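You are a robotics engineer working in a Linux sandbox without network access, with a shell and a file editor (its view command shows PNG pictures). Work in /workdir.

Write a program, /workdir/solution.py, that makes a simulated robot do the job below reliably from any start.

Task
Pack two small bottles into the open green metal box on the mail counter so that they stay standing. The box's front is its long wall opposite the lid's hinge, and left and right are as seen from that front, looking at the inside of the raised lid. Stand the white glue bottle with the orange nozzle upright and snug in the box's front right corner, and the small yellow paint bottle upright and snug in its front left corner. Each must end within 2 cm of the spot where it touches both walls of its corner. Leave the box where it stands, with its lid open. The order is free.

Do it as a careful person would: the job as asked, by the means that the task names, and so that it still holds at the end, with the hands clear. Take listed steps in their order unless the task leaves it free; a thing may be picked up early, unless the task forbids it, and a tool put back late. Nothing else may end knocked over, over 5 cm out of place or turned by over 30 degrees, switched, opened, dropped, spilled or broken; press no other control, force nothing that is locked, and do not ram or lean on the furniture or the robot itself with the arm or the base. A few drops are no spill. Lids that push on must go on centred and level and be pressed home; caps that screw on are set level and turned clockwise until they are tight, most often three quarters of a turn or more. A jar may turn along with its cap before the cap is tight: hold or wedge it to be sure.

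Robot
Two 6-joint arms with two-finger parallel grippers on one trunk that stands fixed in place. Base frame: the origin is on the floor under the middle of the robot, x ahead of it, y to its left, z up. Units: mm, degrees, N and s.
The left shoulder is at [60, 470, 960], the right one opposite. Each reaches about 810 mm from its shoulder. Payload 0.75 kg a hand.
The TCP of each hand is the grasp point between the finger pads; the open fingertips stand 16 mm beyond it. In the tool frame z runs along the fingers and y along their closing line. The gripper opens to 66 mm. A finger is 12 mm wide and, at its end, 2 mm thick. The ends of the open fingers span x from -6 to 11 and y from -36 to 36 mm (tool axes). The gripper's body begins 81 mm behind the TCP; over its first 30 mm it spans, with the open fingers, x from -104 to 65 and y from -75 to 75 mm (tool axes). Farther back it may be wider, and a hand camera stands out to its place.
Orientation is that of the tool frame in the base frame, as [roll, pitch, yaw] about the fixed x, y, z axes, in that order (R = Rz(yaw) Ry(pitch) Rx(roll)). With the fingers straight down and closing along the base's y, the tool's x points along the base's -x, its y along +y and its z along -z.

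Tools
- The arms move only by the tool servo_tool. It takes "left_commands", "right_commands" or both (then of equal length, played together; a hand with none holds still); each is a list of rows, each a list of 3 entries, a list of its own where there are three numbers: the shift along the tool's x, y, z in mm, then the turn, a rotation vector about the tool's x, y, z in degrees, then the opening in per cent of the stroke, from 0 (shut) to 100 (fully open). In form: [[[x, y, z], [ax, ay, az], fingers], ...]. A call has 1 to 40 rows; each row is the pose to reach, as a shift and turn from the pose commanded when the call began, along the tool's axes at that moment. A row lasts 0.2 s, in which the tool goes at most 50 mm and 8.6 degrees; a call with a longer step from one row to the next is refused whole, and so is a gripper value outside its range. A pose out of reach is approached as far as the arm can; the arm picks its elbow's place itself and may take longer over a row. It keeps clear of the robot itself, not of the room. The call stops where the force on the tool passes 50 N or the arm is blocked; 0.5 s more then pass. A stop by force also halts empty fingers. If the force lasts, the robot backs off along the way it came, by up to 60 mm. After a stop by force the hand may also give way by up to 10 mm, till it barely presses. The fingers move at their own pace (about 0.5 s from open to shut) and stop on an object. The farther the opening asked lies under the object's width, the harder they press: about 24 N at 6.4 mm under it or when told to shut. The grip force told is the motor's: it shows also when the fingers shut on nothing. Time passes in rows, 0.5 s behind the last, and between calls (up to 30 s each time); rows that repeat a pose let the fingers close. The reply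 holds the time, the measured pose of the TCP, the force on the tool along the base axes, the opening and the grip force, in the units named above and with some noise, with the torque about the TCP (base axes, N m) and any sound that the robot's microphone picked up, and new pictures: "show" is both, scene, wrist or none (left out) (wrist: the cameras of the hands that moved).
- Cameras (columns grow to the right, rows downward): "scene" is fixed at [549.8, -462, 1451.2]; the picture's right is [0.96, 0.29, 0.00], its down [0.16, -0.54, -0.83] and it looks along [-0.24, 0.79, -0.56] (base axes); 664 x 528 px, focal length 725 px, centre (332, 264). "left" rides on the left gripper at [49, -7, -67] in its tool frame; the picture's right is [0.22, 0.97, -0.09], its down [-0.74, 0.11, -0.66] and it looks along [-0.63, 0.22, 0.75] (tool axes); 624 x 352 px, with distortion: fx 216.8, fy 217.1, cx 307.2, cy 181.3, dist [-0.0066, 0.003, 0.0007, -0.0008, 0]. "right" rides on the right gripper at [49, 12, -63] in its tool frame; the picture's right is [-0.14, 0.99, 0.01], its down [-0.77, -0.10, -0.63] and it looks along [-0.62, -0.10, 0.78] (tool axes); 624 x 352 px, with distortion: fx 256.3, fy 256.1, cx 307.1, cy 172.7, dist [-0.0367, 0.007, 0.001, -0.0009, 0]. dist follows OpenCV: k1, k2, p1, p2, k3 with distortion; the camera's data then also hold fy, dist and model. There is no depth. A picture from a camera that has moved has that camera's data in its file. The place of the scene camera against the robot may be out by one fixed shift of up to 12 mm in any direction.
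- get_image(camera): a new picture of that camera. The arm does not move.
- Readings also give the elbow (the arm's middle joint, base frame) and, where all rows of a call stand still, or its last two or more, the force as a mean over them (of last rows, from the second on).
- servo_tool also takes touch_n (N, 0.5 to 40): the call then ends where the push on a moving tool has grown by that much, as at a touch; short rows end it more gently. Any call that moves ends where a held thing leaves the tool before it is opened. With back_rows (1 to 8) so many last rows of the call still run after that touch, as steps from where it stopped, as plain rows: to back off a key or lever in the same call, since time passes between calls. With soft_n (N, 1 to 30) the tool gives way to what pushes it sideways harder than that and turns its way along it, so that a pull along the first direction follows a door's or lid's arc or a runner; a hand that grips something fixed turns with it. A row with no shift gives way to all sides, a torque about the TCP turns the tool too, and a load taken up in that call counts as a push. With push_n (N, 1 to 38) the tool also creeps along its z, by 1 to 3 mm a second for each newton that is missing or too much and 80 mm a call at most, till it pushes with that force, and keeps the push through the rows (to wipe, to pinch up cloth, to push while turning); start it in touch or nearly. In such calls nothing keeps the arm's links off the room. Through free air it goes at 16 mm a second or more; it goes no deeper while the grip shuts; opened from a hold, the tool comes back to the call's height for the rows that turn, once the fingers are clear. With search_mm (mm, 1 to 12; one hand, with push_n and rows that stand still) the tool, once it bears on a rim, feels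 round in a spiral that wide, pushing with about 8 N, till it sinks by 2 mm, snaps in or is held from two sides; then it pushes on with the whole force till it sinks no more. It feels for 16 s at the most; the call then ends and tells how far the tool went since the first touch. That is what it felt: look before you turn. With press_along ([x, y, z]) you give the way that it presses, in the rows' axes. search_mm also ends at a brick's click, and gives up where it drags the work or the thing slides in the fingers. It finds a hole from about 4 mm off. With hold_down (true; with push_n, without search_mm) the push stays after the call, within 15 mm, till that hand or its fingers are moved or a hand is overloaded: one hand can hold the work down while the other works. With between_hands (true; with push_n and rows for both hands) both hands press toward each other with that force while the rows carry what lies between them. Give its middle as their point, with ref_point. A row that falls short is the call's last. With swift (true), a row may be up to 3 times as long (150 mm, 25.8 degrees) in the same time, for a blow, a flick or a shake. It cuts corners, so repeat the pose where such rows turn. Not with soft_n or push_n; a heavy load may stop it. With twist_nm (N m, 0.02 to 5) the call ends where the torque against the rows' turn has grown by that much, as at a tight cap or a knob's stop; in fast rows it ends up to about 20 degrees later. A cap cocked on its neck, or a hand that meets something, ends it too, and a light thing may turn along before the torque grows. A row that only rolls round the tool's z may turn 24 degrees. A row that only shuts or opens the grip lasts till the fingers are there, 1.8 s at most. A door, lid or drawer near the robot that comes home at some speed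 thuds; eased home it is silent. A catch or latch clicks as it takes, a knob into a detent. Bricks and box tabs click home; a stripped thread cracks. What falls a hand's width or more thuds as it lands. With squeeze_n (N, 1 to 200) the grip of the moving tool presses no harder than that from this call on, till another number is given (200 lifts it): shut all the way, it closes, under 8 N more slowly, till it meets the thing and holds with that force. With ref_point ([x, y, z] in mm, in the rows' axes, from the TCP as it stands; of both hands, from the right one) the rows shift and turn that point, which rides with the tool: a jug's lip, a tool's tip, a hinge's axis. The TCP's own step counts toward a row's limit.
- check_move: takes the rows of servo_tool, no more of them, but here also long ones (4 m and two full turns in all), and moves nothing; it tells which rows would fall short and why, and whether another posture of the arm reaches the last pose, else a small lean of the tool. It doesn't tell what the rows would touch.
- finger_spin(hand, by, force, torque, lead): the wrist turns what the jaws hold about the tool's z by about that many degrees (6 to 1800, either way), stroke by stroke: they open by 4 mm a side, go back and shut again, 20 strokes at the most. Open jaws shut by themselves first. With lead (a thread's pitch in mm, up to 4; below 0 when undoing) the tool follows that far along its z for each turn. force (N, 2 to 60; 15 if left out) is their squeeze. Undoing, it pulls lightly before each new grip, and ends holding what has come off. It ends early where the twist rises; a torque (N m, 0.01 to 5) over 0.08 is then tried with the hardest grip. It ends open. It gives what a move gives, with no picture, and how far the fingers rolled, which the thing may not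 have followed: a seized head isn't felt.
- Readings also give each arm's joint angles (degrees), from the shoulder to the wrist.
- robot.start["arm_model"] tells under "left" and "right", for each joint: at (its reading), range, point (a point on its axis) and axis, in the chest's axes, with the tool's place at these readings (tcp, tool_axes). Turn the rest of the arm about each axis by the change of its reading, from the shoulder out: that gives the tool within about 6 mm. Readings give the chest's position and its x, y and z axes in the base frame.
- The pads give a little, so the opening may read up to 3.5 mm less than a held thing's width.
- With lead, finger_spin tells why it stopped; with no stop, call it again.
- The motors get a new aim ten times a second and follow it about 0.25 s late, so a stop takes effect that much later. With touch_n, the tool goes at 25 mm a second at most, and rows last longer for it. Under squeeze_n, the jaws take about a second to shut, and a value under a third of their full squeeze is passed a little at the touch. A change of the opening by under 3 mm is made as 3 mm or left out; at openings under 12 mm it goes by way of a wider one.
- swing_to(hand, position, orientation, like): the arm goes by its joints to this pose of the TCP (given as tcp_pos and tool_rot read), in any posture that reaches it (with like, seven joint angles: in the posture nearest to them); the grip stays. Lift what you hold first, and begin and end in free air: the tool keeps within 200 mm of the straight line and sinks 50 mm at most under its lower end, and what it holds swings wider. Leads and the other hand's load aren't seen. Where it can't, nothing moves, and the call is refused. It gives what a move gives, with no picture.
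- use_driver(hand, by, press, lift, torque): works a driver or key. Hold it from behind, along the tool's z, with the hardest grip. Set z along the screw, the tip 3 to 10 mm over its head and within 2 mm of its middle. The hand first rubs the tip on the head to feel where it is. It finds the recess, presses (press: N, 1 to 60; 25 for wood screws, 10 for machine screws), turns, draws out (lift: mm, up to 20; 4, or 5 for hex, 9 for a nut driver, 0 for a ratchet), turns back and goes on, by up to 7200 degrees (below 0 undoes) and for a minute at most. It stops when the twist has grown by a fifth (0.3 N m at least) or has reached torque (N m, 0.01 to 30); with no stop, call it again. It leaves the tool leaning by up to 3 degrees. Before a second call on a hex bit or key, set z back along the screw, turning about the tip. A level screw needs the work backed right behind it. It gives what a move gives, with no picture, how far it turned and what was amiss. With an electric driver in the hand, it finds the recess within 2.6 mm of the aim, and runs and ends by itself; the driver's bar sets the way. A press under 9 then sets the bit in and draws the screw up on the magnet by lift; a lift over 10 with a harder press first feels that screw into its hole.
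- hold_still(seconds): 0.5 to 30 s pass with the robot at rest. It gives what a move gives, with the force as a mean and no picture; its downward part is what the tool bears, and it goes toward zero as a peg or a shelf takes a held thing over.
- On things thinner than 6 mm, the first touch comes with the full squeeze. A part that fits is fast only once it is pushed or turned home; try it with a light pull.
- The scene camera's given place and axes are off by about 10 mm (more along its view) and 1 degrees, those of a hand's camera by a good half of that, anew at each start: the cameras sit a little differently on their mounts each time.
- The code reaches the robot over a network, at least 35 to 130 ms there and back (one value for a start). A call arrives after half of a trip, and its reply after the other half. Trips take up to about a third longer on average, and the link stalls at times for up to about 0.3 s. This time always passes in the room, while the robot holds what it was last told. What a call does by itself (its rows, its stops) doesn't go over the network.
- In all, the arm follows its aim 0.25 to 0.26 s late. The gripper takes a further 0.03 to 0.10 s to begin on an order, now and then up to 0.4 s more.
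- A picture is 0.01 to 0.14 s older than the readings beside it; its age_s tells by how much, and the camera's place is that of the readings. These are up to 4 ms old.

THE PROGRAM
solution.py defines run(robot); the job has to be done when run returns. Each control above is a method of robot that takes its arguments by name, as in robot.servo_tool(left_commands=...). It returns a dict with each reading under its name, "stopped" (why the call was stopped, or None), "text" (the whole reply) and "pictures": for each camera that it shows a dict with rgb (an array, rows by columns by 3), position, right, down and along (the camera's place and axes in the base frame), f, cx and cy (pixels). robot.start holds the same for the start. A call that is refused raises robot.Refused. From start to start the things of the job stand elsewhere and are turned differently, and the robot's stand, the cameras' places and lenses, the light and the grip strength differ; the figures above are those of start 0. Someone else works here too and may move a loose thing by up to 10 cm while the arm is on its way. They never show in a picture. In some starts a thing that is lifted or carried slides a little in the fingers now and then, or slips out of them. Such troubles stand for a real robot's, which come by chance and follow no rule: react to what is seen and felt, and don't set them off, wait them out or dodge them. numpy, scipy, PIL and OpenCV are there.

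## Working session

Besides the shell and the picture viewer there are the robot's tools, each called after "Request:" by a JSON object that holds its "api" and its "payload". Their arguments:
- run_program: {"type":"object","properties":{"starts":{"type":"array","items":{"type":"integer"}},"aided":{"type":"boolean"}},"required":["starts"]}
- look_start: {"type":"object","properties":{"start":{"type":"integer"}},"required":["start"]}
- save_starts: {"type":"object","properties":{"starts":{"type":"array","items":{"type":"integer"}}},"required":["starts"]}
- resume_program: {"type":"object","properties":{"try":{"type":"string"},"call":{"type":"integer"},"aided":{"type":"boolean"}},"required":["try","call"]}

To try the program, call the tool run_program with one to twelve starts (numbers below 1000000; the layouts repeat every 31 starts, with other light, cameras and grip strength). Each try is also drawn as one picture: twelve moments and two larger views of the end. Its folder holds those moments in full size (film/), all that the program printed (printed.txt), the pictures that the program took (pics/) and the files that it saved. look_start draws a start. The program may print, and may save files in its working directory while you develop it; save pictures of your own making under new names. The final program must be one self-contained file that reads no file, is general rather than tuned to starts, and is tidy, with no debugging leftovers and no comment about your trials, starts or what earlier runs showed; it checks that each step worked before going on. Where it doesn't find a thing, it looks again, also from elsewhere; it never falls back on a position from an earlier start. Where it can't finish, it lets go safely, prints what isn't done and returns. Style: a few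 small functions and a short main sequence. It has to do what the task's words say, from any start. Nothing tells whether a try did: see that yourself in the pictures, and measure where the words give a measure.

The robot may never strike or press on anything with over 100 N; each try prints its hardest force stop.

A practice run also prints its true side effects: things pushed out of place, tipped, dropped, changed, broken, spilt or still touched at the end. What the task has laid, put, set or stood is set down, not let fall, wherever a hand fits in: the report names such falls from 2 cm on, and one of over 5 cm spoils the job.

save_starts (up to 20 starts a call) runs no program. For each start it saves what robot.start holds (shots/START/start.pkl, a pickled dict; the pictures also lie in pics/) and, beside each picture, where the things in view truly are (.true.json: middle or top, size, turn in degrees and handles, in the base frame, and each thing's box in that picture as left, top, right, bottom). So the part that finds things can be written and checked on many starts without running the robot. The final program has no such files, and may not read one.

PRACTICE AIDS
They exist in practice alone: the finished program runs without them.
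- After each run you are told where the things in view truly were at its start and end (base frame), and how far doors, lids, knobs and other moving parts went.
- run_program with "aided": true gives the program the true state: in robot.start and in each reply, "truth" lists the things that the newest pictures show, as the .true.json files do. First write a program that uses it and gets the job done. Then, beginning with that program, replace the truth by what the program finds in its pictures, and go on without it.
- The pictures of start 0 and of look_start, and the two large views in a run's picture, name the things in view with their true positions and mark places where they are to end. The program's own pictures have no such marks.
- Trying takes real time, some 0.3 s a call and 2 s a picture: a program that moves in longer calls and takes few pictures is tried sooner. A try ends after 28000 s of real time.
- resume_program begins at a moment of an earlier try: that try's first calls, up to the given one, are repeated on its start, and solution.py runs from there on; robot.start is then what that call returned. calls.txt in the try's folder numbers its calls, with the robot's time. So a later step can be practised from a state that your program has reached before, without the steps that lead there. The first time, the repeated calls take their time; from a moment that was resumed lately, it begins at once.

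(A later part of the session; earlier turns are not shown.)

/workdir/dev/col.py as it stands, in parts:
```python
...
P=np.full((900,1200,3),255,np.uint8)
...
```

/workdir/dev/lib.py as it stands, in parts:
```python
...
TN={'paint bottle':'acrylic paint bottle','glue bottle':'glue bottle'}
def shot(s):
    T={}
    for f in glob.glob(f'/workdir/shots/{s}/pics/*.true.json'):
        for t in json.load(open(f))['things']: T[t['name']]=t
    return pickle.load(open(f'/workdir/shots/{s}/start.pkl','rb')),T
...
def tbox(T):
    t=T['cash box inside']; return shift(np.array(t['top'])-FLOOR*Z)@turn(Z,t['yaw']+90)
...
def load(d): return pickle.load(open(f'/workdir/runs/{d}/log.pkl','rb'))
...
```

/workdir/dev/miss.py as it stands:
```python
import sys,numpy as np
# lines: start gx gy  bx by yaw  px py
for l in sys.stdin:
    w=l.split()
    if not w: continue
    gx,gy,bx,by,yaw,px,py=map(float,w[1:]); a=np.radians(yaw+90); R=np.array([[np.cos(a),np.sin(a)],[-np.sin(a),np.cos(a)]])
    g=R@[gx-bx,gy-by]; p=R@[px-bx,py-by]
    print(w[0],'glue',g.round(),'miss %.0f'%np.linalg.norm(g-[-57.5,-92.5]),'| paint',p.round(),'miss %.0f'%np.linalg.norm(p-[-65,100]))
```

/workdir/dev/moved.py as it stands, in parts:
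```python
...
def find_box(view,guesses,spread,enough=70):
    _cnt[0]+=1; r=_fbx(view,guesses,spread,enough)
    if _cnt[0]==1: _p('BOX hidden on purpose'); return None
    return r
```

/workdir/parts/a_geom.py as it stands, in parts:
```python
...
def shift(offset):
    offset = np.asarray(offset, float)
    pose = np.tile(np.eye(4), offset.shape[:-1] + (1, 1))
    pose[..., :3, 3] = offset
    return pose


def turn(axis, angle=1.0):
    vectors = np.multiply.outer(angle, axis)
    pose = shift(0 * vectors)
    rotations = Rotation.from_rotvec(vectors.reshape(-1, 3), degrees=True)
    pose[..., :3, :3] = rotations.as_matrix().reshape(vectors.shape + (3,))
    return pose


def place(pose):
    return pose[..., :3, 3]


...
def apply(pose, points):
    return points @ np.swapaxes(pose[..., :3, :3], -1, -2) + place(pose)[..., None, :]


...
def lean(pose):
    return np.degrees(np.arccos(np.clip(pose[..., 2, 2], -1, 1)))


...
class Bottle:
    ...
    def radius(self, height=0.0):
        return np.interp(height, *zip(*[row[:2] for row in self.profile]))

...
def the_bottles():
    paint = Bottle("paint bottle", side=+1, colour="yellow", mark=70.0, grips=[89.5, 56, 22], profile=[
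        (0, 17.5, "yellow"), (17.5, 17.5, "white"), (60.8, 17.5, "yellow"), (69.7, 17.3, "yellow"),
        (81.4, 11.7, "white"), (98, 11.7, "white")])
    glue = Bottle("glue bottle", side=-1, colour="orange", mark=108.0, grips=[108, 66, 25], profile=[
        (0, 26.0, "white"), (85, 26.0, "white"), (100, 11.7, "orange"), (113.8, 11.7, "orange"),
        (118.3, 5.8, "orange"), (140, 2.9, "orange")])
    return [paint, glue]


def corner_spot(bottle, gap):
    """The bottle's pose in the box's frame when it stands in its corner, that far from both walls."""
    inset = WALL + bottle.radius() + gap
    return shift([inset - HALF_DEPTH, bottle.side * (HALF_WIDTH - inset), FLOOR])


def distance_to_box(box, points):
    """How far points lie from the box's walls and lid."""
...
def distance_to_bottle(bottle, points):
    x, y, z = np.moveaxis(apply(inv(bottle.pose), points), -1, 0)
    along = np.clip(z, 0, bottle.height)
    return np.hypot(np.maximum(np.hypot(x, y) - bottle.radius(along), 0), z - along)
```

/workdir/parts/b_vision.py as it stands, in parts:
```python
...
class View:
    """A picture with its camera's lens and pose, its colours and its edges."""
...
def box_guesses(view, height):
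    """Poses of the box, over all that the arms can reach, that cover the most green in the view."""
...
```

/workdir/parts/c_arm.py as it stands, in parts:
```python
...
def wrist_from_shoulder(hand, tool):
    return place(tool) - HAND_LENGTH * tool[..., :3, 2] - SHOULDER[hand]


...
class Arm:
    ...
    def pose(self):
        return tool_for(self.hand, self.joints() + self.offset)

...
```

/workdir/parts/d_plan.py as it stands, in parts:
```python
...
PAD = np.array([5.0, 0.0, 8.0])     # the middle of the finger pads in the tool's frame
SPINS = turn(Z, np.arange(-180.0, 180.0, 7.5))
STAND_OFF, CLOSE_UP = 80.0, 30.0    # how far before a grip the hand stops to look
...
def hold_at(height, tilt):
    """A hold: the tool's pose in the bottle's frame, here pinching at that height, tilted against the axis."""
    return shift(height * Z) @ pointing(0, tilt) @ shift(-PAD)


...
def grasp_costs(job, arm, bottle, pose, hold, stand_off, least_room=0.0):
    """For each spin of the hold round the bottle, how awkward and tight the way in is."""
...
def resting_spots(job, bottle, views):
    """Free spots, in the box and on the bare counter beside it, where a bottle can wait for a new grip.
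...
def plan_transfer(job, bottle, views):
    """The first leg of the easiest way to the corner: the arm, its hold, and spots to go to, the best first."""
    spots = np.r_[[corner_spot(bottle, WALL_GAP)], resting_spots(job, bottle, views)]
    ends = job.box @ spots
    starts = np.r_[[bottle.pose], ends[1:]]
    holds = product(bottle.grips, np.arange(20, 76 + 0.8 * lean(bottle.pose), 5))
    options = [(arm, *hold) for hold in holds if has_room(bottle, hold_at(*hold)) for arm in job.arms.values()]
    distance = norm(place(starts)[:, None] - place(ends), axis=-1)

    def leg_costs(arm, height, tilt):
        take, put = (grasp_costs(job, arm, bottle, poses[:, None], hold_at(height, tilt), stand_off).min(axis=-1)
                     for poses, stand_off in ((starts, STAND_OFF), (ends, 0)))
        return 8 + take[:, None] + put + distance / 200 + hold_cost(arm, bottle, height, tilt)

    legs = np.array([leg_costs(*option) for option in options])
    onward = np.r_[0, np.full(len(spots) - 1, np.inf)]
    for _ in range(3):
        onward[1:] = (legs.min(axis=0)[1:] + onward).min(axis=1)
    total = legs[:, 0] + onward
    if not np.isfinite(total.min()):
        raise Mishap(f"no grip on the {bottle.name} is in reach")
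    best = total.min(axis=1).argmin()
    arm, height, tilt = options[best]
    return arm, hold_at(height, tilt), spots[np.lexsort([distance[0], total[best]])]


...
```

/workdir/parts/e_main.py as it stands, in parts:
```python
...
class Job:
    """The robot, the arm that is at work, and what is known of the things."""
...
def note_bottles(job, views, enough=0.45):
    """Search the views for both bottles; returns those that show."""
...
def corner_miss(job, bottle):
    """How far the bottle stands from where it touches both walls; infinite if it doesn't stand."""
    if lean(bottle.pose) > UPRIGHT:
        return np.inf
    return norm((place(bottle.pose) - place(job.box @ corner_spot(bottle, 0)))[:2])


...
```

Request:
{"api": "run_program", "payload": {"starts": [165,166,167,168,169,170,171,172,173,174]}}

```text
start 165: the program ran to its end; ended at 358 s after 237 calls; force stops 0; side effects: none; picture: runs/026_start165/film.png
truly, at the start (base frame, mm): glue bottle middle [624.0, -9.0, 925.0], turned -150.0 degrees; cash box inside top [561.0, 231.0, 858.0], turned -86.0 degrees; acrylic paint bottle middle [578.0, -83.0, 904.0], turned -168.0 degrees; cash box middle [561.0, 231.0, 890.0], turned -86.0 degrees; cash box lid middle [674.0, 239.0, 1009.0], turned to 105.0 degrees (shut 0.0, open 105.0); tape roll middle [589.0, 455.0, 867.0], turned -28.0 degrees
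truly, at the end (base frame, mm): glue bottle middle [521.0, 143.0, 928.0], turned -132.0 degrees; cash box inside top [561.0, 231.0, 858.0], turned -86.0 degrees; acrylic paint bottle middle [490.0, 316.0, 907.0], turned -122.0 degrees; outgoing parcel middle [537.0, 680.0, 900.0], turned -82.0 degrees; tape roll middle [589.0, 455.0, 867.0], turned -28.0 degrees
truly, parts that move: cash box lid turns from 0 (shut) to 105 (open) degrees: 105 at the start, 105 to 105 on the way, 105 at the end; label maker switch slides from 0 (shut) to 16 (open) mm: 0 at the start, 0 to 0 on the way, 0 at the end; label maker Z key slides from 0 (shut) to 3 (open) mm: -0 at the start, -0 to -0 on the way, -0 at the end; label maker A key slides from 0 (shut) to 3 (open) mm: -0 at the start, -0 to -0 on the way, -0 at the end; label maker Q key slides from 0 (shut) to 3 (open) mm: -0 at the start, -0 to -0 on the way, -0 at the end; label maker X key slides from 0 (shut) to 3 (open) mm: -0 at the start, -0 to -0 on the way, -0 at the end; label maker S key slides from 0 (shut) to 3 (open) mm: -0 at the start, -0 to -0 on the way, -0 at the end; label maker W key slides from 0 (shut) to 3 (open) mm: -0 at the start, -0 to -0 on the way, -0 at the end
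Setback with the paint bottle: the paint bottle has left the fingers
Setback with the glue bottle: the glue bottle has left the fingers

start 166: the program ran to its end; ended at 208 s after 143 calls; force stops 0; side effects: none; picture: runs/026_start166/film.png
truly, at the start (base frame, mm): 
truly, at the end (base frame, mm): glue bottle middle [541.0, 136.0, 939.0], turned 136.0 degrees; cash box inside top [585.0, 230.0, 869.0], turned -88.0 degrees; acrylic paint bottle middle [522.0, 323.0, 918.0], turned 50.0 degrees; label maker print key middle [610.0, -470.0, 893.0], slid to -0.0 (shut 0.0, open 3.0); label maker clear key middle [606.0, -451.0, 893.0], slid to -0.0 (shut 0.0, open 3.0); label maker M key middle [605.0, -429.0, 893.0], slid to -0.0 (shut 0.0, open 3.0); label maker N key middle [602.0, -411.0, 893.0], slid to -0.0 (shut 0.0, open 3.0); label maker B key middle [599.0, -394.0, 893.0], slid to -0.0 (shut 0.0, open 3.0); label maker switch middle [570.0, -332.0, 898.0], slid to 0.0 (shut 0.0, open 16.0); label maker V key middle [596.0, -377.0, 893.0], slid to -0.0 (shut 0.0, open 3.0); label maker L key middle [630.0, -454.0, 893.0], slid to -0.0 (shut 0.0, open 3.0); label maker C key middle [593.0, -360.0, 893.0], slid to -0.0 (shut 0.0, open 3.0); label maker K key middle [627.0, -436.0, 893.0], slid to -0.0 (shut 0.0, open 3.0); label maker J key middle [624.0, -419.0, 893.0], slid to -0.0 (shut 0.0, open 3.0)
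truly, parts that move: label maker switch slides from 0 (shut) to 16 (open) mm: 0 at the start, 0 to 0 on the way, 0 at the end; label maker Z key slides from 0 (shut) to 3 (open) mm: -0 at the start, -0 to -0 on the way, -0 at the end; label maker A key slides from 0 (shut) to 3 (open) mm: -0 at the start, -0 to -0 on the way, -0 at the end; label maker X key slides from 0 (shut) to 3 (open) mm: -0 at the start, -0 to -0 on the way, -0 at the end; label maker Q key slides from 0 (shut) to 3 (open) mm: -0 at the start, -0 to -0 on the way, -0 at the end; label maker S key slides from 0 (shut) to 3 (open) mm: -0 at the start, -0 to -0 on the way, -0 at the end; label maker C key slides from 0 (shut) to 3 (open) mm: -0 at the start, -0 to -0 on the way, -0 at the end; label maker W key slides from 0 (shut) to 3 (open) mm: -0 at the start, -0 to -0 on the way, -0 at the end

start 167: the program ran to its end; ended at 217 s after 145 calls; force stops 0; side effects: none; picture: runs/026_start167/film.png
truly, at the start (base frame, mm): glue bottle middle [573.0, -139.0, 922.0], turned 44.0 degrees; cash box inside top [534.0, 95.0, 855.0], turned -84.0 degrees; acrylic paint bottle middle [527.0, -193.0, 901.0], turned -151.0 degrees; cash box middle [534.0, 95.0, 887.0], turned -84.0 degrees; cash box lid middle [647.0, 107.0, 1006.0], turned to 105.0 degrees (shut 0.0, open 105.0); sticker pack middle [678.0, -235.0, 854.0], turned -94.0 degrees; label maker switch middle [579.0, -470.0, 884.0], slid to 0.0 (shut 0.0, open 16.0); label maker Z key middle [597.0, -464.0, 880.0], slid to -0.0 (shut 0.0, open 3.0); tape roll middle [535.0, 366.0, 864.0], turned -36.0 degrees
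truly, at the end (base frame, mm): 
truly, parts that move: cash box lid turns from 0 (shut) to 105 (open) degrees: 105 at the start, 105 to 105 on the way, 105 at the end; label maker switch slides from 0 (shut) to 16 (open) mm: 0 at the start, 0 to 0 on the way, 0 at the end; label maker Z key slides from 0 (shut) to 3 (open) mm: -0 at the start, -0 to -0 on the way, -0 at the end; label maker C key slides from 0 (shut) to 3 (open) mm: -0 at the start, -0 to -0 on the way, -0 at the end; label maker X key slides from 0 (shut) to 3 (open) mm: -0 at the start, -0 to -0 on the way, -0 at the end; label maker B key slides from 0 (shut) to 3 (open) mm: -0 at the start, -0 to -0 on the way, -0 at the end; label maker N key slides from 0 (shut) to 3 (open) mm: -0 at the start, -0 to -0 on the way, -0 at the end; label maker M key slides from 0 (shut) to 3 (open) mm: -0 at the start, -0 to -0 on the way, -0 at the end

start 168: the program ran to its end; ended at 218 s after 152 calls; force stops 0; side effects: none; picture: runs/026_start168/film.png
truly, at the start (base frame, mm): glue bottle middle [572.0, -28.0, 933.0], turned -125.0 degrees; cash box inside top [569.0, 177.0, 866.0], turned -93.0 degrees; acrylic paint bottle middle [545.0, -147.0, 912.0], turned 63.0 degrees; invoice middle [575.0, -695.0, 864.0], its own corners [[459.0, -827.0, 864.0], [674.0, -840.0, 864.0], [691.0, -562.0, 863.0], [476.0, -549.0, 864.0]], 100% lying open; cash box middle [569.0, 177.0, 898.0], turned -93.0 degrees; label maker N key middle [533.0, -445.0, 891.0], slid to -0.0 (shut 0.0, open 3.0); label maker B key middle [535.0, -427.0, 891.0], slid to -0.0 (shut 0.0, open 3.0); cash box lid middle [683.0, 171.0, 1017.0], turned to 105.0 degrees (shut 0.0, open 105.0);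 label maker G key middle [555.0, -424.0, 891.0], slid to -0.0 (shut 0.0, open 3.0); label maker V key middle [537.0, -410.0, 891.0], slid to -0.0 (shut 0.0, open 3.0); label maker F key middle [558.0, -407.0, 891.0], slid to -0.0 (shut 0.0, open 3.0); label maker C key middle [539.0, -393.0, 891.0], slid to -0.0 (shut 0.0, open 3.0); label maker middle [578.0, -430.0, 885.0], turned -98.0 degrees; label maker X key middle [542.0, -375.0, 891.0], slid to -0.0 (shut 0.0, open 3.0); label maker switch middle [526.0, -360.0, 895.0], slid to 0.0 (shut 0.0, open 16.0); label maker Z key middle [544.0, -358.0, 891.0], slid to -0.0 (shut 0.0, open 3.0)
truly, at the end (base frame, mm): glue bottle middle [520.0, 92.0, 936.0], turned -120.0 degrees; cash box inside top [569.0, 177.0, 866.0], turned -93.0 degrees; acrylic paint bottle middle [520.0, 270.0, 915.0], turned 104.0 degrees; label maker print key middle [522.0, -502.0, 891.0], slid to -0.0 (shut 0.0, open 3.0); label maker clear key middle [524.0, -483.0, 891.0], slid to -0.0 (shut 0.0, open 3.0); label maker M key middle [530.0, -462.0, 891.0], slid to -0.0 (shut 0.0, open 3.0); label maker N key middle [533.0, -445.0, 891.0], slid to -0.0 (shut 0.0, open 3.0); label maker L key middle [546.0, -493.0, 891.0], slid to -0.0 (shut 0.0, open 3.0); label maker K key middle [549.0, -476.0, 891.0], slid to -0.0 (shut 0.0, open 3.0); label maker B key middle [535.0, -427.0, 891.0], slid to -0.0 (shut 0.0, open 3.0); label maker J key middle [551.0, -459.0, 891.0], slid to -0.0 (shut 0.0, open 3.0); label maker V key middle [537.0, -410.0, 891.0], slid to -0.0 (shut 0.0, open 3.0); label maker P key middle [564.0, -508.0, 891.0], slid to -0.0 (shut 0.0, open 3.0); label maker H key middle [553.0, -441.0, 891.0], slid to -0.0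 (shut 0.0, open 3.0); label maker O key middle [567.0, -490.0, 891.0], slid to -0.0 (shut 0.0, open 3.0); label maker C key middle [539.0, -393.0, 891.0], slid to -0.0 (shut 0.0, open 3.0)
truly, parts that move: label maker N key slides from 0 (shut) to 3 (open) mm: -0 at the start, -0 to -0 on the way, -0 at the end; label maker B key slides from 0 (shut) to 3 (open) mm: -0 at the start, -0 to -0 on the way, -0 at the end; cash box lid turns from 0 (shut) to 105 (open) degrees: 105 at the start, 105 to 105 on the way, 105 at the end; label maker G key slides from 0 (shut) to 3 (open) mm: -0 at the start, -0 to -0 on the way, -0 at the end; label maker V key slides from 0 (shut) to 3 (open) mm: -0 at the start, -0 to -0 on the way, -0 at the end; label maker F key slides from 0 (shut) to 3 (open) mm: -0 at the start, -0 to -0 on the way, -0 at the end; label maker C key slides from 0 (shut) to 3 (open) mm: -0 at the start, -0 to -0 on the way, -0 at the end; label maker X key slides from 0 (shut) to 3 (open) mm: -0 at the start, -0 to -0 on the way, -0 at the end

start 169: the program ran to its end; ended at 202 s after 138 calls; force stops 0; side effects: none; picture: runs/026_start169/film.png
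truly, at the start (base frame, mm): glue bottle middle [538.0, 18.0, 930.0], turned 25.0 degrees; cash box inside top [515.0, 250.0, 863.0], turned -84.0 degrees; acrylic paint bottle middle [547.0, -79.0, 909.0], turned -66.0 degrees; cash box middle [515.0, 250.0, 895.0], turned -84.0 degrees; cash box lid middle [628.0, 262.0, 1014.0], turned to 105.0 degrees (shut 0.0, open 105.0); label maker print key middle [589.0, -455.0, 888.0], slid to -0.0 (shut 0.0, open 3.0); label maker clear key middle [587.0, -436.0, 888.0], slid to -0.0 (shut 0.0, open 3.0); invoice middle [661.0, -609.0, 861.0], its own corners [[568.0, -759.0, 861.0], [783.0, -737.0, 861.0], [755.0, -460.0, 861.0], [540.0, -482.0, 861.0]], 100% lying open; label maker K key middle [609.0, -423.0, 888.0], slid to -0.0 (shut 0.0, open 3.0); tape roll middle [541.0, 508.0, 872.0], turned -64.0 degrees; label maker I key middle [628.0, -415.0, 888.0], slid to -0.0 (shut 0.0, open 3.0); label maker U key middle [627.0, -398.0, 888.0], slid to -0.0 (shut 0.0, open 3.0); label maker middle [627.0, -372.0, 882.0], turned -84.0 degrees
truly, at the end (base frame, mm): glue bottle middle [474.0, 154.0, 933.0], turned 30.0 degrees; acrylic paint bottle middle [451.0, 338.0, 912.0], turned -28.0 degrees; outgoing parcel middle [477.0, 699.0, 905.0], turned -80.0 degrees; tape roll middle [541.0, 508.0, 872.0], turned -64.0 degrees; label maker B key middle [584.0, -379.0, 888.0], slid to -0.0 (shut 0.0, open 3.0); label maker V key middle [583.0, -362.0, 888.0], slid to -0.0 (shut 0.0, open 3.0); label maker switch middle [560.0, -315.0, 893.0], slid to 0.0 (shut 0.0, open 16.0); postage print key middle [632.0, 639.0, 897.0], slid to -0.0 (shut 0.0, open 3.0); label maker C key middle [581.0, -344.0, 888.0],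 slid to -0.0 (shut 0.0, open 3.0)
truly, parts that move: cash box lid turns from 0 (shut) to 105 (open) degrees: 105 at the start, 105 to 105 on the way, 105 at the end; label maker print key slides from 0 (shut) to 3 (open) mm: -0 at the start, -0 to -0 on the way, -0 at the end; label maker clear key slides from 0 (shut) to 3 (open) mm: -0 at the start, -0 to -0 on the way, -0 at the end; label maker K key slides from 0 (shut) to 3 (open) mm: -0 at the start, -0 to -0 on the way, -0 at the end; label maker I key slides from 0 (shut) to 3 (open) mm: -0 at the start, -0 to -0 on the way, -0 at the end; label maker U key slides from 0 (shut) to 3 (open) mm: -0 at the start, -0 to -0 on the way, -0 at the end; postage print key slides from 0 (shut) to 3 (open) mm: -0 at the start, -0 to -0 on the way, -0 at the end; sealer arm turns from 0 (shut) to 16 (open) degrees: -0 at the start, -0 to -0 on the way, -0 at the end

start 170: the program ran to its end; ended at 242 s after 166 calls; force stops 0; side effects: none; picture: runs/026_start170/film.png
truly, at the start (base frame, mm): 
truly, at the end (base frame, mm): glue bottle middle [510.0, 34.0, 925.0], turned -141.0 degrees; cash box inside top [557.0, 122.0, 855.0], turned -87.0 degrees; acrylic paint bottle middle [492.0, 211.0, 904.0], turned 72.0 degrees; label maker print key middle [563.0, -549.0, 879.0], slid to -0.0 (shut 0.0, open 3.0); label maker clear key middle [566.0, -531.0, 879.0], slid to -0.0 (shut 0.0, open 3.0); label maker M key middle [573.0, -510.0, 879.0], slid to -0.0 (shut 0.0, open 3.0); label maker N key middle [576.0, -492.0, 879.0], slid to -0.0 (shut 0.0, open 3.0); label maker B key middle [579.0, -475.0, 879.0], slid to -0.0 (shut 0.0, open 3.0); label maker L key middle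 [587.0, -542.0, 879.0], slid to -0.0 (shut 0.0, open 3.0); label maker K key middle [591.0, -524.0, 879.0], slid to -0.0 (shut 0.0, open 3.0); label maker V key middle [582.0, -458.0, 879.0], slid to -0.0 (shut 0.0, open 3.0); label maker J key middle [594.0, -507.0, 879.0], slid to -0.0 (shut 0.0, open 3.0); label maker switch middle [573.0, -407.0, 884.0], slid to 0.0 (shut 0.0, open 16.0); label maker H key middle [597.0, -490.0, 879.0], slid to -0.0 (shut 0.0, open 3.0); label maker C key middle [585.0, -441.0, 879.0], slid to -0.0 (shut 0.0, open 3.0); label maker P key middle [605.0, -557.0, 879.0], slid to -0.0 (shut 0.0, open 3.0)
truly, parts that move: cash box lid turns from 0 (shut) to 105 (open) degrees: 105 at the start, 105 to 105 on the way, 105 at the end; label maker switch slides from 0 (shut) to 16 (open) mm: 0 at the start, 0 to 0 on the way, 0 at the end; label maker Z key slides from 0 (shut) to 3 (open) mm: -0 at the start, -0 to -0 on the way, -0 at the end; label maker X key slides from 0 (shut) to 3 (open) mm: -0 at the start, -0 to -0 on the way, -0 at the end; label maker A key slides from 0 (shut) to 3 (open) mm: -0 at the start, -0 to -0 on the way, -0 at the end; label maker C key slides from 0 (shut) to 3 (open) mm: -0 at the start, -0 to -0 on the way, -0 at the end; label maker S key slides from 0 (shut) to 3 (open) mm: -0 at the start, -0 to -0 on the way, -0 at the end; label maker Q key slides from 0 (shut) to 3 (open) mm: -0 at the start, -0 to -0 on the way, -0 at the end
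Setback with the glue bottle: the glue bottle has left the fingers

start 171: the program ran to its end; ended at 265 s after 185 calls; force stops 0; side effects: none; picture: runs/026_start171/film.png
truly, at the start (base frame, mm): glue bottle middle [593.0, -90.0, 920.0], turned -84.0 degrees; cash box inside top [603.0, 139.0, 853.0], turned -95.0 degrees; acrylic paint bottle middle [571.0, -166.0, 899.0], turned -49.0 degrees; label maker switch middle [546.0, -408.0, 882.0], slid to 0.0 (shut 0.0, open 16.0); cash box middle [603.0, 139.0, 885.0], turned -95.0 degrees; label maker Z key middle [564.0, -408.0, 877.0], slid to -0.0 (shut 0.0, open 3.0); label maker X key middle [561.0, -425.0, 877.0], slid to -0.0 (shut 0.0, open 3.0); label maker A key middle [585.0, -406.0, 877.0], slid to -0.0 (shut 0.0, open 3.0); label maker S key middle [582.0, -423.0, 877.0], slid to -0.0 (shut 0.0, open 3.0); sticker pack middle [687.0, -204.0, 852.0], turned -98.0 degrees; label maker Q key middle [606.0, -404.0, 877.0], slid to -0.0 (shut 0.0, open 3.0); label maker V key middle [553.0, -459.0, 877.0], slid to -0.0 (shut 0.0, open 3.0); label maker D key middle [578.0, -440.0, 877.0], slid to -0.0 (shut 0.0, open 3.0); label maker W key middle [602.0, -422.0, 877.0], slid to -0.0 (shut 0.0, open 3.0); label maker F key middle [574.0, -458.0, 877.0], slid to -0.0 (shut 0.0, open 3.0); note card pack middle [665.0, -332.0, 852.0], turned -92.0 degrees
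truly, at the end (base frame, mm): glue bottle middle [546.0, 60.0, 923.0], turned -75.0 degrees; cash box inside top [603.0, 139.0, 853.0], turned -95.0 degrees; acrylic paint bottle middle [554.0, 238.0, 902.0], turned -14.0 degrees; label maker print key middle [531.0, -550.0, 877.0], slid to -0.0 (shut 0.0, open 3.0); label maker clear key middle [535.0, -532.0, 877.0], slid to -0.0 (shut 0.0, open 3.0); label maker switch middle [546.0, -408.0, 882.0], slid to 0.0 (shut 0.0, open 16.0); label maker P key middle [573.0, -559.0, 877.0], slid to -0.0 (shut 0.0, open 3.0); label maker X key middle [561.0, -425.0, 877.0], slid to -0.0 (shut 0.0, open 3.0); label maker F key middle [574.0, -458.0, 877.0], slid to -0.0 (shut 0.0, open 3.0); label maker Z key middle [564.0, -408.0, 877.0], slid to -0.0 (shut 0.0, open 3.0); label maker D key middle [578.0, -440.0, 877.0], slid to -0.0 (shut 0.0, open 3.0); label maker S key middle [582.0, -423.0, 877.0], slid to -0.0 (shut 0.0, open 3.0); label maker R key middle [595.0, -456.0, 877.0], slid to -0.0 (shut 0.0, open 3.0); label maker A key middle [585.0, -406.0, 877.0], slid to -0.0 (shut 0.0, open 3.0); label maker E key middle [599.0, -439.0, 877.0], slid to -0.0 (shut 0.0, open 3.0); label maker middle [592.0, -482.0, 872.0], turned -102.0 degrees
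truly, parts that move: label maker switch slides from 0 (shut) to 16 (open) mm: 0 at the start, 0 to 0 on the way, 0 at the end; label maker Z key slides from 0 (shut) to 3 (open) mm: -0 at the start, -0 to -0 on the way, -0 at the end; label maker X key slides from 0 (shut) to 3 (open) mm: -0 at the start, -0 to -0 on the way, -0 at the end; label maker A key slides from 0 (shut) to 3 (open) mm: -0 at the start, -0 to -0 on the way, -0 at the end; label maker S key slides from 0 (shut) to 3 (open) mm: -0 at the start, -0 to -0 on the way, -0 at the end; label maker Q key slides from 0 (shut) to 3 (open) mm: -0 at the start, -0 to -0 on the way, -0 at the end; label maker V key slides from 0 (shut) to 3 (open) mm: -0 at the start, -0 to -0 on the way, -0 at the end; label maker D key slides from 0 (shut) to 3 (open) mm: -0 at the start, -0 to -0 on the way, -0 at the end
Setback with the paint bottle: the paint bottle has left the fingers

start 172: the program ran to its end; ended at 152 s after 98 calls; force stops 0; side effects: none; picture: runs/026_start172/film.png
truly, at the start (base frame, mm): glue bottle middle [609.0, 32.0, 934.0], turned -107.0 degrees; cash box inside top [576.0, 285.0, 867.0], turned -85.0 degrees; acrylic paint bottle middle [564.0, -25.0, 913.0], turned -94.0 degrees; cash box middle [576.0, 285.0, 899.0], turned -85.0 degrees; cash box lid middle [689.0, 295.0, 1018.0], turned to 105.0 degrees (shut 0.0, open 105.0); label maker switch middle [610.0, -281.0, 897.0], slid to 0.0 (shut 0.0, open 16.0)
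truly, at the end (base frame, mm): glue bottle middle [537.0, 191.0, 937.0], turned -102.0 degrees; cash box inside top [576.0, 285.0, 867.0], turned -85.0 degrees; acrylic paint bottle middle [515.0, 373.0, 916.0], turned -57.0 degrees
truly, parts that move: cash box lid turns from 0 (shut) to 105 (open) degrees: 105 at the start, 105 to 105 on the way, 105 at the end; label maker switch slides from 0 (shut) to 16 (open) mm: 0 at the start, 0 to 0 on the way, 0 at the end; label maker Z key slides from 0 (shut) to 3 (open) mm: -0 at the start, -0 to -0 on the way, -0 at the end; label maker A key slides from 0 (shut) to 3 (open) mm: -0 at the start, -0 to -0 on the way, -0 at the end; label maker Q key slides from 0 (shut) to 3 (open) mm: -0 at the start, -0 to -0 on the way, -0 at the end; label maker X key slides from 0 (shut) to 3 (open) mm: -0 at the start, -0 to -0 on the way, -0 at the end; label maker S key slides from 0 (shut) to 3 (open) mm: -0 at the start, -0 to -0 on the way, -0 at the end; label maker W key slides from 0 (shut) to 3 (open) mm: -0 at the start, -0 to -0 on the way, -0 at the end

start 173: the program ran to its end; ended at 291 s after 170 calls; force stops 0; side effects: glue bottle tipped; glue bottle was dropped, not set down; glue bottle was let fall 7 cm into its place; picture: runs/026_start173/film.png
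truly, at the start (base frame, mm): glue bottle middle [588.0, 24.0, 927.0], turned 49.0 degrees; cash box inside top [549.0, 230.0, 860.0], turned -87.0 degrees; acrylic paint bottle middle [544.0, -58.0, 906.0], turned -144.0 degrees; cash box middle [549.0, 230.0, 892.0], turned -87.0 degrees; cash box lid middle [662.0, 236.0, 1011.0], turned to 105.0 degrees (shut 0.0, open 105.0); tape roll middle [563.0, 503.0, 869.0], turned -87.0 degrees; label maker Z key middle [586.0, -303.0, 885.0], slid to -0.0 (shut 0.0, open 3.0); label maker A key middle [607.0, -298.0, 885.0], slid to -0.0 (shut 0.0, open 3.0); sticker pack middle [663.0, -100.0, 859.0], turned -103.0 degrees; label maker Q key middle [627.0, -294.0, 885.0], slid to -0.0 (shut 0.0, open 3.0); label maker W key middle [626.0, -311.0, 885.0], slid to -0.0 (shut 0.0, open 3.0)
truly, at the end (base frame, mm): glue bottle middle [678.0, -2.0, 883.0], turned 73.0 degrees; cash box inside top [549.0, 230.0, 860.0], turned -87.0 degrees; acrylic paint bottle middle [486.0, 325.0, 909.0], turned 126.0 degrees; outgoing parcel middle [537.0, 680.0, 927.0], turned -83.0 degrees; tape roll middle [563.0, 503.0, 869.0], turned -87.0 degrees; label maker print key middle [572.0, -448.0, 885.0], slid to -0.0 (shut 0.0, open 3.0); label maker clear key middle [573.0, -429.0, 885.0], slid to -0.0 (shut 0.0, open 3.0); label maker M key middle [578.0, -407.0, 885.0], slid to -0.0 (shut 0.0, open 3.0); label maker N key middle [579.0, -390.0, 885.0], slid to -0.0 (shut 0.0, open 3.0); label maker B key middle [581.0, -372.0, 885.0], slid to -0.0 (shut 0.0, open 3.0); label maker P key middle [615.0, -451.0, 885.0], slid to -0.0 (shut 0.0, open 3.0); label maker V key middle [582.0, -355.0, 885.0], slid to -0.0 (shut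 0.0, open 3.0)
truly, parts that move: cash box lid turns from 0 (shut) to 105 (open) degrees: 105 at the start, 105 to 105 on the way, 105 at the end; label maker Z key slides from 0 (shut) to 3 (open) mm: -0 at the start, -0 to -0 on the way, -0 at the end; label maker A key slides from 0 (shut) to 3 (open) mm: -0 at the start, -0 to -0 on the way, -0 at the end; label maker Q key slides from 0 (shut) to 3 (open) mm: -0 at the start, -0 to -0 on the way, -0 at the end; label maker W key slides from 0 (shut) to 3 (open) mm: -0 at the start, -0 to -0 on the way, -0 at the end; label maker print key slides from 0 (shut) to 3 (open) mm: -0 at the start, -0 to -0 on the way, -0 at the end; label maker clear key slides from 0 (shut) to 3 (open) mm: -0 at the start, -0 to -0 on the way, -0 at the end; laminator switch slides from 0 (shut) to 16 (open) mm: 0 at the start, 0 to 0 on the way, 0 at the end
Setback with the glue bottle: the glue bottle has left the fingers
Setback with the glue bottle: no grip on the glue bottle is in reach
Setback with the glue bottle: no grip on the glue bottle is in reach
Setback with the glue bottle: no grip on the glue bottle is in reach
Setback with the glue bottle: no grip on the glue bottle is in reach
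Setback with the glue bottle: no grip on the glue bottle is in reach
Setback with the glue bottle: no grip on the glue bottle is in reach
Setback with the glue bottle: no grip on the glue bottle is in reach
Setback with the glue bottle: no grip on the glue bottle is in reach
Setback with the glue bottle: no grip on the glue bottle is in reach
Setback with the glue bottle: no grip on the glue bottle is in reach
Setback with the glue bottle: no grip on the glue bottle is in reach
Setback with the glue bottle: no grip on the glue bottle is in reach
Setback with the glue bottle: no grip on the glue bottle is in reach
Not done: the glue bottle is not seen standing in its corner.

start 174: the program ran to its end; ended at 206 s after 144 calls; force stops 0; side effects: none; picture: runs/026_start174/film.png
truly, at the start (base frame, mm): glue bottle middle [565.0, -7.0, 935.0], turned 158.0 degrees; cash box inside top [533.0, 186.0, 868.0], turned -88.0 degrees; acrylic paint bottle middle [548.0, -106.0, 914.0], turned -64.0 degrees; cash box middle [533.0, 186.0, 900.0], turned -88.0 degrees; cash box lid middle [647.0, 190.0, 1019.0], turned to 105.0 degrees (shut 0.0, open 105.0); label maker clear key middle [545.0, -478.0, 893.0], slid to -0.0 (shut 0.0, open 3.0); invoice middle [619.0, -681.0, 866.0], its own corners [[516.0, -824.0, 866.0], [732.0, -817.0, 866.0], [723.0, -538.0, 866.0], [507.0, -545.0, 866.0]], 100% lying open; label maker M key middle [553.0, -457.0, 893.0], slid to -0.0 (shut 0.0, open 3.0); label maker K key middle [570.0, -472.0, 893.0], slid to -0.0 (shut 0.0, open 3.0); label maker J key middle [573.0, -455.0, 893.0], slid to -0.0 (shut 0.0, open 3.0); label maker N key middle [556.0, -439.0, 893.0], slid to -0.0 (shut 0.0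, open 3.0); label maker I key middle [591.0, -470.0, 893.0], slid to -0.0 (shut 0.0, open 3.0); label maker H key middle [577.0, -438.0, 893.0], slid to -0.0 (shut 0.0, open 3.0); label maker B key middle [560.0, -422.0, 893.0], slid to -0.0 (shut 0.0, open 3.0); label maker U key middle [594.0, -453.0, 893.0], slid to -0.0 (shut 0.0, open 3.0); label maker G key middle [580.0, -420.0, 893.0], slid to -0.0 (shut 0.0, open 3.0)
truly, at the end (base frame, mm): glue bottle middle [491.0, 96.0, 938.0], turned 163.0 degrees; cash box inside top [533.0, 186.0, 868.0], turned -88.0 degrees; acrylic paint bottle middle [477.0, 282.0, 917.0], turned -32.0 degrees; outgoing parcel middle [527.0, 637.0, 910.0], turned -84.0 degrees; label maker print key middle [541.0, -496.0, 893.0], slid to -0.0 (shut 0.0, open 3.0); label maker clear key middle [545.0, -478.0, 893.0], slid to -0.0 (shut 0.0, open 3.0); label maker M key middle [553.0, -457.0, 893.0], slid to -0.0 (shut 0.0, open 3.0); label maker L key middle [566.0, -489.0, 893.0], slid to -0.0 (shut 0.0, open 3.0); label maker N key middle [556.0, -439.0, 893.0], slid to -0.0 (shut 0.0, open 3.0); label maker K key middle [570.0, -472.0, 893.0], slid to -0.0 (shut 0.0, open 3.0); label maker B key middle [560.0, -422.0, 893.0], slid to -0.0 (shut 0.0, open 3.0); label maker J key middle [573.0, -455.0, 893.0], slid to -0.0 (shut 0.0, open 3.0); label maker P key middle [584.0, -504.0, 893.0], slid to -0.0 (shut 0.0, open 3.0); label maker O key middle [587.0, -487.0, 893.0], slid to -0.0 (shut 0.0, open 3.0); label maker V key middle [563.0, -405.0, 893.0], slid to -0.0 (shut 0.0, open 3.0); label maker H key middle [577.0, -438.0, 893.0], slid to -0.0 (shut 0.0, open 3.0)
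truly, parts that move: cash box lid turns from 0 (shut) to 105 (open) degrees: 105 at the start, 105 to 105 on the way, 105 at the end; label maker clear key slides from 0 (shut) to 3 (open) mm: -0 at the start, -0 to -0 on the way, -0 at the end; label maker M key slides from 0 (shut) to 3 (open) mm: -0 at the start, -0 to -0 on the way, -0 at the end; label maker K key slides from 0 (shut) to 3 (open) mm: -0 at the start, -0 to -0 on the way, -0 at the end; label maker J key slides from 0 (shut) to 3 (open) mm: -0 at the start, -0 to -0 on the way, -0 at the end; label maker N key slides from 0 (shut) to 3 (open) mm: -0 at the start, -0 to -0 on the way, -0 at the end; label maker I key slides from 0 (shut) to 3 (open) mm: -0 at the start, -0 to -0 on the way, -0 at the end; label maker H key slides from 0 (shut) to 3 (open) mm: -0 at the start, -0 to -0 on the way, -0 at the end
```

```bash
cd /workdir; python3 dev/miss.py <<'EOF'
165 521 143 561 231 -86 490 316
166 541 136 585 230 -88 522 323
168 520 92 569 177 -93 520 270
169 474 154 515 250 -84 451 338
170 510 34 557 122 -87 492 211
171 546 60 603 139 -95 554 238
172 537 191 576 285 -85 515 373
174 491 96 533 186 -88 477 282
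EOF
cat runs/026_start173/calls.txt | sed -n 55,100p | cut -c1-170; ls runs/026_start173/pics | tail -80 | tr '\n' ' ' | cut -c1-900
```

```text
165 glue [-46. -85.] miss 14 | paint [-65.  90.] miss 10
166 glue [-47. -92.] miss 10 | paint [-60.  95.] miss 7
168 glue [-44. -87.] miss 14 | paint [-54.  90.] miss 15
169 glue [-51. -91.] miss 7 | paint [-54.  94.] miss 12
170 glue [-52. -85.] miss 9 | paint [-60.  92.] miss 9
171 glue [-50. -84.] miss 12 | paint [-57.  94.] miss 9
172 glue [-47. -90.] miss 11 | paint [-53.  93.] miss 14
174 glue [-45. -88.] miss 13 | paint [-53.  98.] miss 13
55 98.8 s servo_tool
56 99.8 s servo_tool
57 99.9 s get_image
58 100.6 s get_image
59 102.6 s get_image
60 105.4 s servo_tool
61 105.5 s get_image
62 107.5 s servo_tool
63 108.5 s servo_tool
64 109.6 s servo_tool
65 109.7 s get_image
66 111.3 s servo_tool
67 112.4 s servo_tool
68 113.4 s servo_tool
69 114.2 s servo_tool
70 115.9 s servo_tool
71 117.3 s servo_tool
72 117.5 s get_image
73 120.9 s servo_tool
74 121.8 s servo_tool
75 123.4 s servo_tool
76 126.0 s servo_tool
77 126.2 s get_image
78 126.8 s get_image
79 129.4 s servo_tool
80 130.9 s swing_to
81 131.0 s get_image
82 131.8 s get_image
83 138.6 s get_image
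84 139.4 s get_image
85 142.2 s servo_tool
86 143.0 s swing_to
87 143.1 s get_image
88 143.8 s get_image
89 150.1 s get_image
90 150.8 s get_image
91 153.5 s servo_tool
92 154.3 s swing_to
93 154.4 s get_image
94 155.2 s get_image
95 161.2 s get_image
96 162.0 s get_image
97 164.4 s servo_tool
98 165.2 s swing_to
99 165.3 s get_image
100 166.2 s get_image
125_scene.json 125_scene.png 126_left.json 126_left.png 127_scene.json 127_scene.png 128_left.json 128_left.png 131_scene.json 131_scene.png 132_left.json 132_left.png 133_scene.json 133_scene.png 134_left.json 134_left.png 135_scene.json 135_scene.png 136_left.json 136_left.png 139_scene.json 139_scene.png 140_left.json 140_left.png 141_scene.json 141_scene.png 142_left.json 142_left.png 145_scene.json 145_scene.png 146_left.json 146_left.png 147_scene.json 147_scene.png 148_left.json 148_left.png 151_scene.json 151_scene.png 152_left.json 152_left.png 153_scene.json 153_scene.png 154_left.json 154_left.png 157_scene.json 157_scene.png 158_left.json 158_left.png 159_scene.json 159_scene.png 160_left.json 160_left.png 163_scene.json 163_scene.png 164_left.json 164_left.png 165_scene.json 165_scene.png 166_left.json 166_left.png 169_scene.json 169_scene.png 170_left.json 170_left.png 171_
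```

View /workdir/runs/026_start173/film.png

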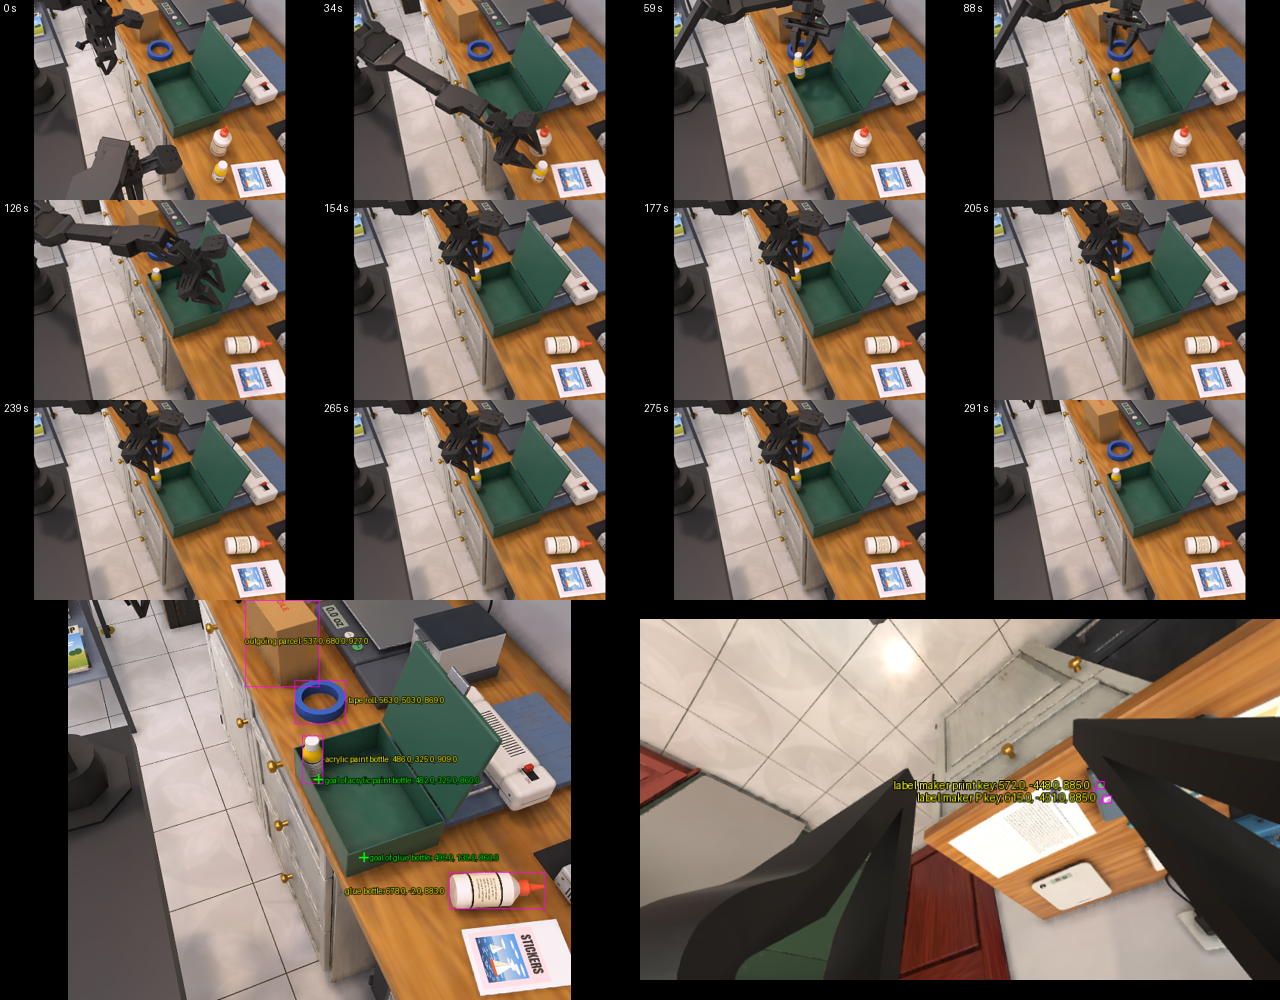

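```bash
cd /workdir/dev && cat > t_173.py <<'EOF'
from lib import *
from PIL import Image
class R: start={}
f=sorted(glob.glob('/workdir/runs/026_start173/pics/*_scene.png'))[-1]
p=json.load(open(f[:-3]+'json')); p['rgb']=np.array(Image.open(f).convert('RGB')); v=View(p)
job=Job(R); job.box=shift([549,230,857.5])@turn(Z,3)
v.pose=job.box@inv(find_box(v,box_guesses(v,860)[:6],[20,20,20,1,1,6]))@v.pose
note_bottles(job,[v]); b=job.bottles[1]; print(place(b.pose),b.pose[:3,2].round(2))
pickle.dump((job.box,[x.pose for x in job.bottles],p,v.pose),open('s173.pkl','wb'))
sp=resting_spots(job,b,[v]); print(len(sp))
for arm in job.arms.values():
    for h in b.grips+[12]:
        print(arm.hand,h,[(t,round(float(c),1)) for t in range(20,170,5) if np.isfinite(c:=grasp_costs(job,arm,b,b.pose,hold_at(h,t),STAND_OFF).min())],
          'min span',min((round(float(norm(wrist_from_shoulder(arm.hand,b.pose@SPINS@hold_at(h,t)),axis=-1).min())),t) for t in range(20,150,5)))
EOF
python3 t_173.py
```

```text
[614.   15.1 884.8] [ 1.  -0.3 -0. ]
77
left 108 [] min span (621, 145)
left 66 [] min span (581, 145)
left 25 [(150, 17.8)] min span (542, 145)
left 12 [(140, 13.7), (145, 13.6), (150, 16.2)] min span (530, 145)
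right 108 [] min span (597, 130)
right 66 [] min span (571, 125)
right 25 [] min span (547, 125)
right 12 [] min span (539, 125)
```

```bash
cd /workdir/dev && cat > t_fall.py <<'EOF'
from lib import *
import multiprocessing as mp
class R: start={}
class V:
    def shows(s,c,p): return np.ones(p.shape[:-1])
def cases(n=4):
    rng=np.random.default_rng(1); out=[]
    for s in range(500,531):
        d,T=shot(s)
        if 'cash box inside' not in T or any(x not in T for x in TN.values()): continue
        B=tbox(T); P=[shift(np.array(T[TN[b.name]]['centre'])-b.height/2*Z) for b in the_bottles()]
        for i,b in enumerate(the_bottles()):
            k=0
            while k<n:
                p=shift(place(P[i])+np.r_[rng.normal(0,20,2),b.radius()])@turn(Z,rng.uniform(0,360))@shift([b.radius(),rng.normal(0,25),0])@turn(Y,90)
                hs=np.linspace(0,b.height,12); pts=apply(p,np.outer(hs,Z))
                if (distance_to_box(B,pts)-b.radius(hs)).min()<0 or apply(inv(B),pts)[4,0]<-90: continue
                Q=list(P); Q[i]=p
                if i==1: Q[0]=B@corner_spot(the_bottles()[0],5)
                else:
                    g=the_bottles()[1]; g.pose=P[1]
                    if (distance_to_bottle(g,pts)-b.radius(hs)).min()<0: continue
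                out.append((s,B,Q,i)); k+=1
    return out
def one(c):
    s,B,Q,i=c; job=Job(R); job.box=B
    for b,q in zip(job.bottles,Q): b.pose=q
    b=job.bottles[i]; t=time.process_time()
    try: arm,hold,spots=plan_transfer(job,b,[V()]); r=1
    except Mishap: r=0
    return r,i,s,place(b.pose)[:2].round(),round(np.degrees(np.arctan2(b.pose[1,2],b.pose[0,2]))),place(inv(B)@b.pose)[:2].round(),time.process_time()-t
if __name__=='__main__':
    if not os.path.exists('cases.pkl'): pickle.dump(cases(),open('cases.pkl','wb'))
    C=pickle.load(open('cases.pkl','rb'))
    res=mp.Pool(2).map(one,C)
    for i in (0,1): print(i,np.mean([r[0] for r in res if r[1]==i]).round(2),len([r for r in res if r[1]==i]))
    print('cpu',np.mean([r[-1] for r in res]))
    if len(sys.argv)>1:
        for r in res:
            if not r[0]: print(*r[1:-1],end=' ;  ')
EOF
time OMP_NUM_THREADS=1 OPENBLAS_NUM_THREADS=1 python3 t_fall.py v
```

```text
0 0.96 112
1 0.85 112
cpu 4.532722819763395
1 502 [639.  63.] 26 [  61. -186.] ;  1 503 [681. -55.] -4 [  77. -205.] ;  1 504 [666. -27.] 46 [  82. -274.] ;  0 506 [616. -90.] -30 [  33. -324.] ;  1 506 [629.   2.] -19 [  52. -234.] ;  0 513 [607. -66.] -46 [  -0. -353.] ;  1 513 [647.  60.] 47 [  51. -230.] ;  0 518 [590. -82.] -65 [   9. -325.] ;  1 518 [621. -40.] -27 [  40. -283.] ;  1 518 [661.   0.] -10 [  80. -243.] ;  1 519 [658.  42.] -19 [  65. -186.] ;  1 519 [649.   6.] -10 [  54. -223.] ;  0 521 [ 705. -242.] -52 [  37. -354.] ;  0 521 [ 671. -171.] 17 [  12. -279.] ;  1 521 [708. -85.] -26 [  60. -199.] ;  1 521 [ 738. -111.] 0 [  86. -228.] ;  1 523 [610.  61.] -16 [  22. -152.] ;  1 524 [666. -71.] -24 [  61. -158.] ;  1 528 [599.  52.] 24 [  55. -168.] ;  1 528 [603.  47.] 8 [  59. -173.] ;  1 529 [649.   7.] 54 [ 109. -226.]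 ;  1 529 [634. -16.] -9 [  94. -249.] ;  
real	8m51.816s
user	16m8.736s
sys	0m47.373s
```

```bash
cd /workdir/dev && cat > t_fall2.py <<'EOF'
from t_fall import *
import lib
F=[(639,63),(681,-55),(666,-27),(616,-90),(629,2),(607,-66),(647,60),(590,-82),(621,-40),(661,0),(658,42),(649,6),(705,-242),(671,-171),(708,-85),(738,-111),(610,61),(666,-71),(599,52),(603,47),(649,7),(634,-16)]
C=[c for c in pickle.load(open('cases.pkl','rb')) if tuple(place(c[2][c[3]])[:2].round().astype(int)) in F]
B,P,_,_=pickle.load(open('s173.pkl','rb')); C.append((173,B,P,1))
def two(c):
    s,B,Q,i=c; job=Job(R); job.box=B
    for b,q in zip(job.bottles,Q): b.pose=q
    b=job.bottles[i]; o=f'{s} {b.name[:5]} {place(b.pose)[:2].round()} {np.degrees(np.arctan2(b.pose[1,2],b.pose[0,2])):.0f}: '
    for k in range(5):
        try: arm,hold,spots=plan_transfer(job,b,[V()])
        except Mishap:
            take=[(a.hand[0],h,t) for a in job.arms.values() for h in b.grips for t in range(20,170,5) if np.isfinite(grasp_costs(job,a,b,b.pose,hold_at(h,t),STAND_OFF).min())]
            return o+f'FAIL {take[:4]}'
        o+=f'| {arm.hand[0]} h{place(hold@shift(PAD))[2]:.0f} t{180-lean(hold):.0f} {place(spots[0]).round()}'; b.pose=B@spots[0]
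        if corner_miss(job,b)<10: break
    return o
print(*mp.Pool(2).map(two,C),sep='\n')
EOF
sed -i 's/grips=\[89.5, 56, 22\]/grips=[89.5, 56, 14]/; s/grips=\[108, 66, 25\]/grips=[108, 66, 16]/' ../parts/a_geom.py; sed -i 's/76 + 0.8 \* lean/76 + 0.95 * lean/' ../parts/d_plan.py; time OMP_NUM_THREADS=1 OPENBLAS_NUM_THREADS=1 python3 t_fall2.py
```

```text
502 glue  [639.  63.] 26: FAIL []
503 glue  [681. -55.] -4: | r h16 t145 [ -69. -336.   26.]| r h108 t60 [-52. -88.   2.]
504 glue  [666. -27.] 46: | r h16 t150 [ -69. -336.   26.]| r h108 t70 [-52. -88.   2.]
506 paint [616. -90.] -30: FAIL []
506 glue  [629.   2.] -19: FAIL []
513 paint [607. -66.] -46: FAIL []
513 glue  [647.  60.] 47: FAIL []
518 paint [590. -82.] -65: FAIL []
518 glue  [621. -40.] -27: | r h16 t125 [ -20. -455.   26.]| l h108 t50 [-52. -88.   2.]
518 glue  [661.   0.] -10: FAIL []
519 glue  [658.  42.] -19: FAIL []
519 glue  [649.   6.] -10: FAIL []
521 paint [ 705. -242.] -52: FAIL []
521 paint [ 671. -171.] 17: FAIL []
521 glue  [708. -85.] -26: FAIL []
521 glue  [ 738. -111.] -0: FAIL []
523 glue  [610.  61.] -16: FAIL []
524 glue  [666. -71.] -24: FAIL []
528 glue  [599.  52.] 24: | r h16 t150 [ -69. -336.   26.]| r h108 t65 [-52. -88.   2.]
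528 glue  [603.  47.] 8: | r h16 t150 [ -69. -336.   26.]| r h108 t65 [-52. -88.   2.]
529 glue  [649.   7.] 54: FAIL []
529 glue  [634. -16.] -9: | r h16 t140 [ -20. -455.   26.]| l h108 t45 [-52. -88.   2.]
173 glue  [614.  15.] -15: | l h16 t145 [ -69. -336.   26.]| r h108 t65 [-52. -88.   2.]
real	1m14.069s
user	2m13.138s
sys	0m9.293s
```

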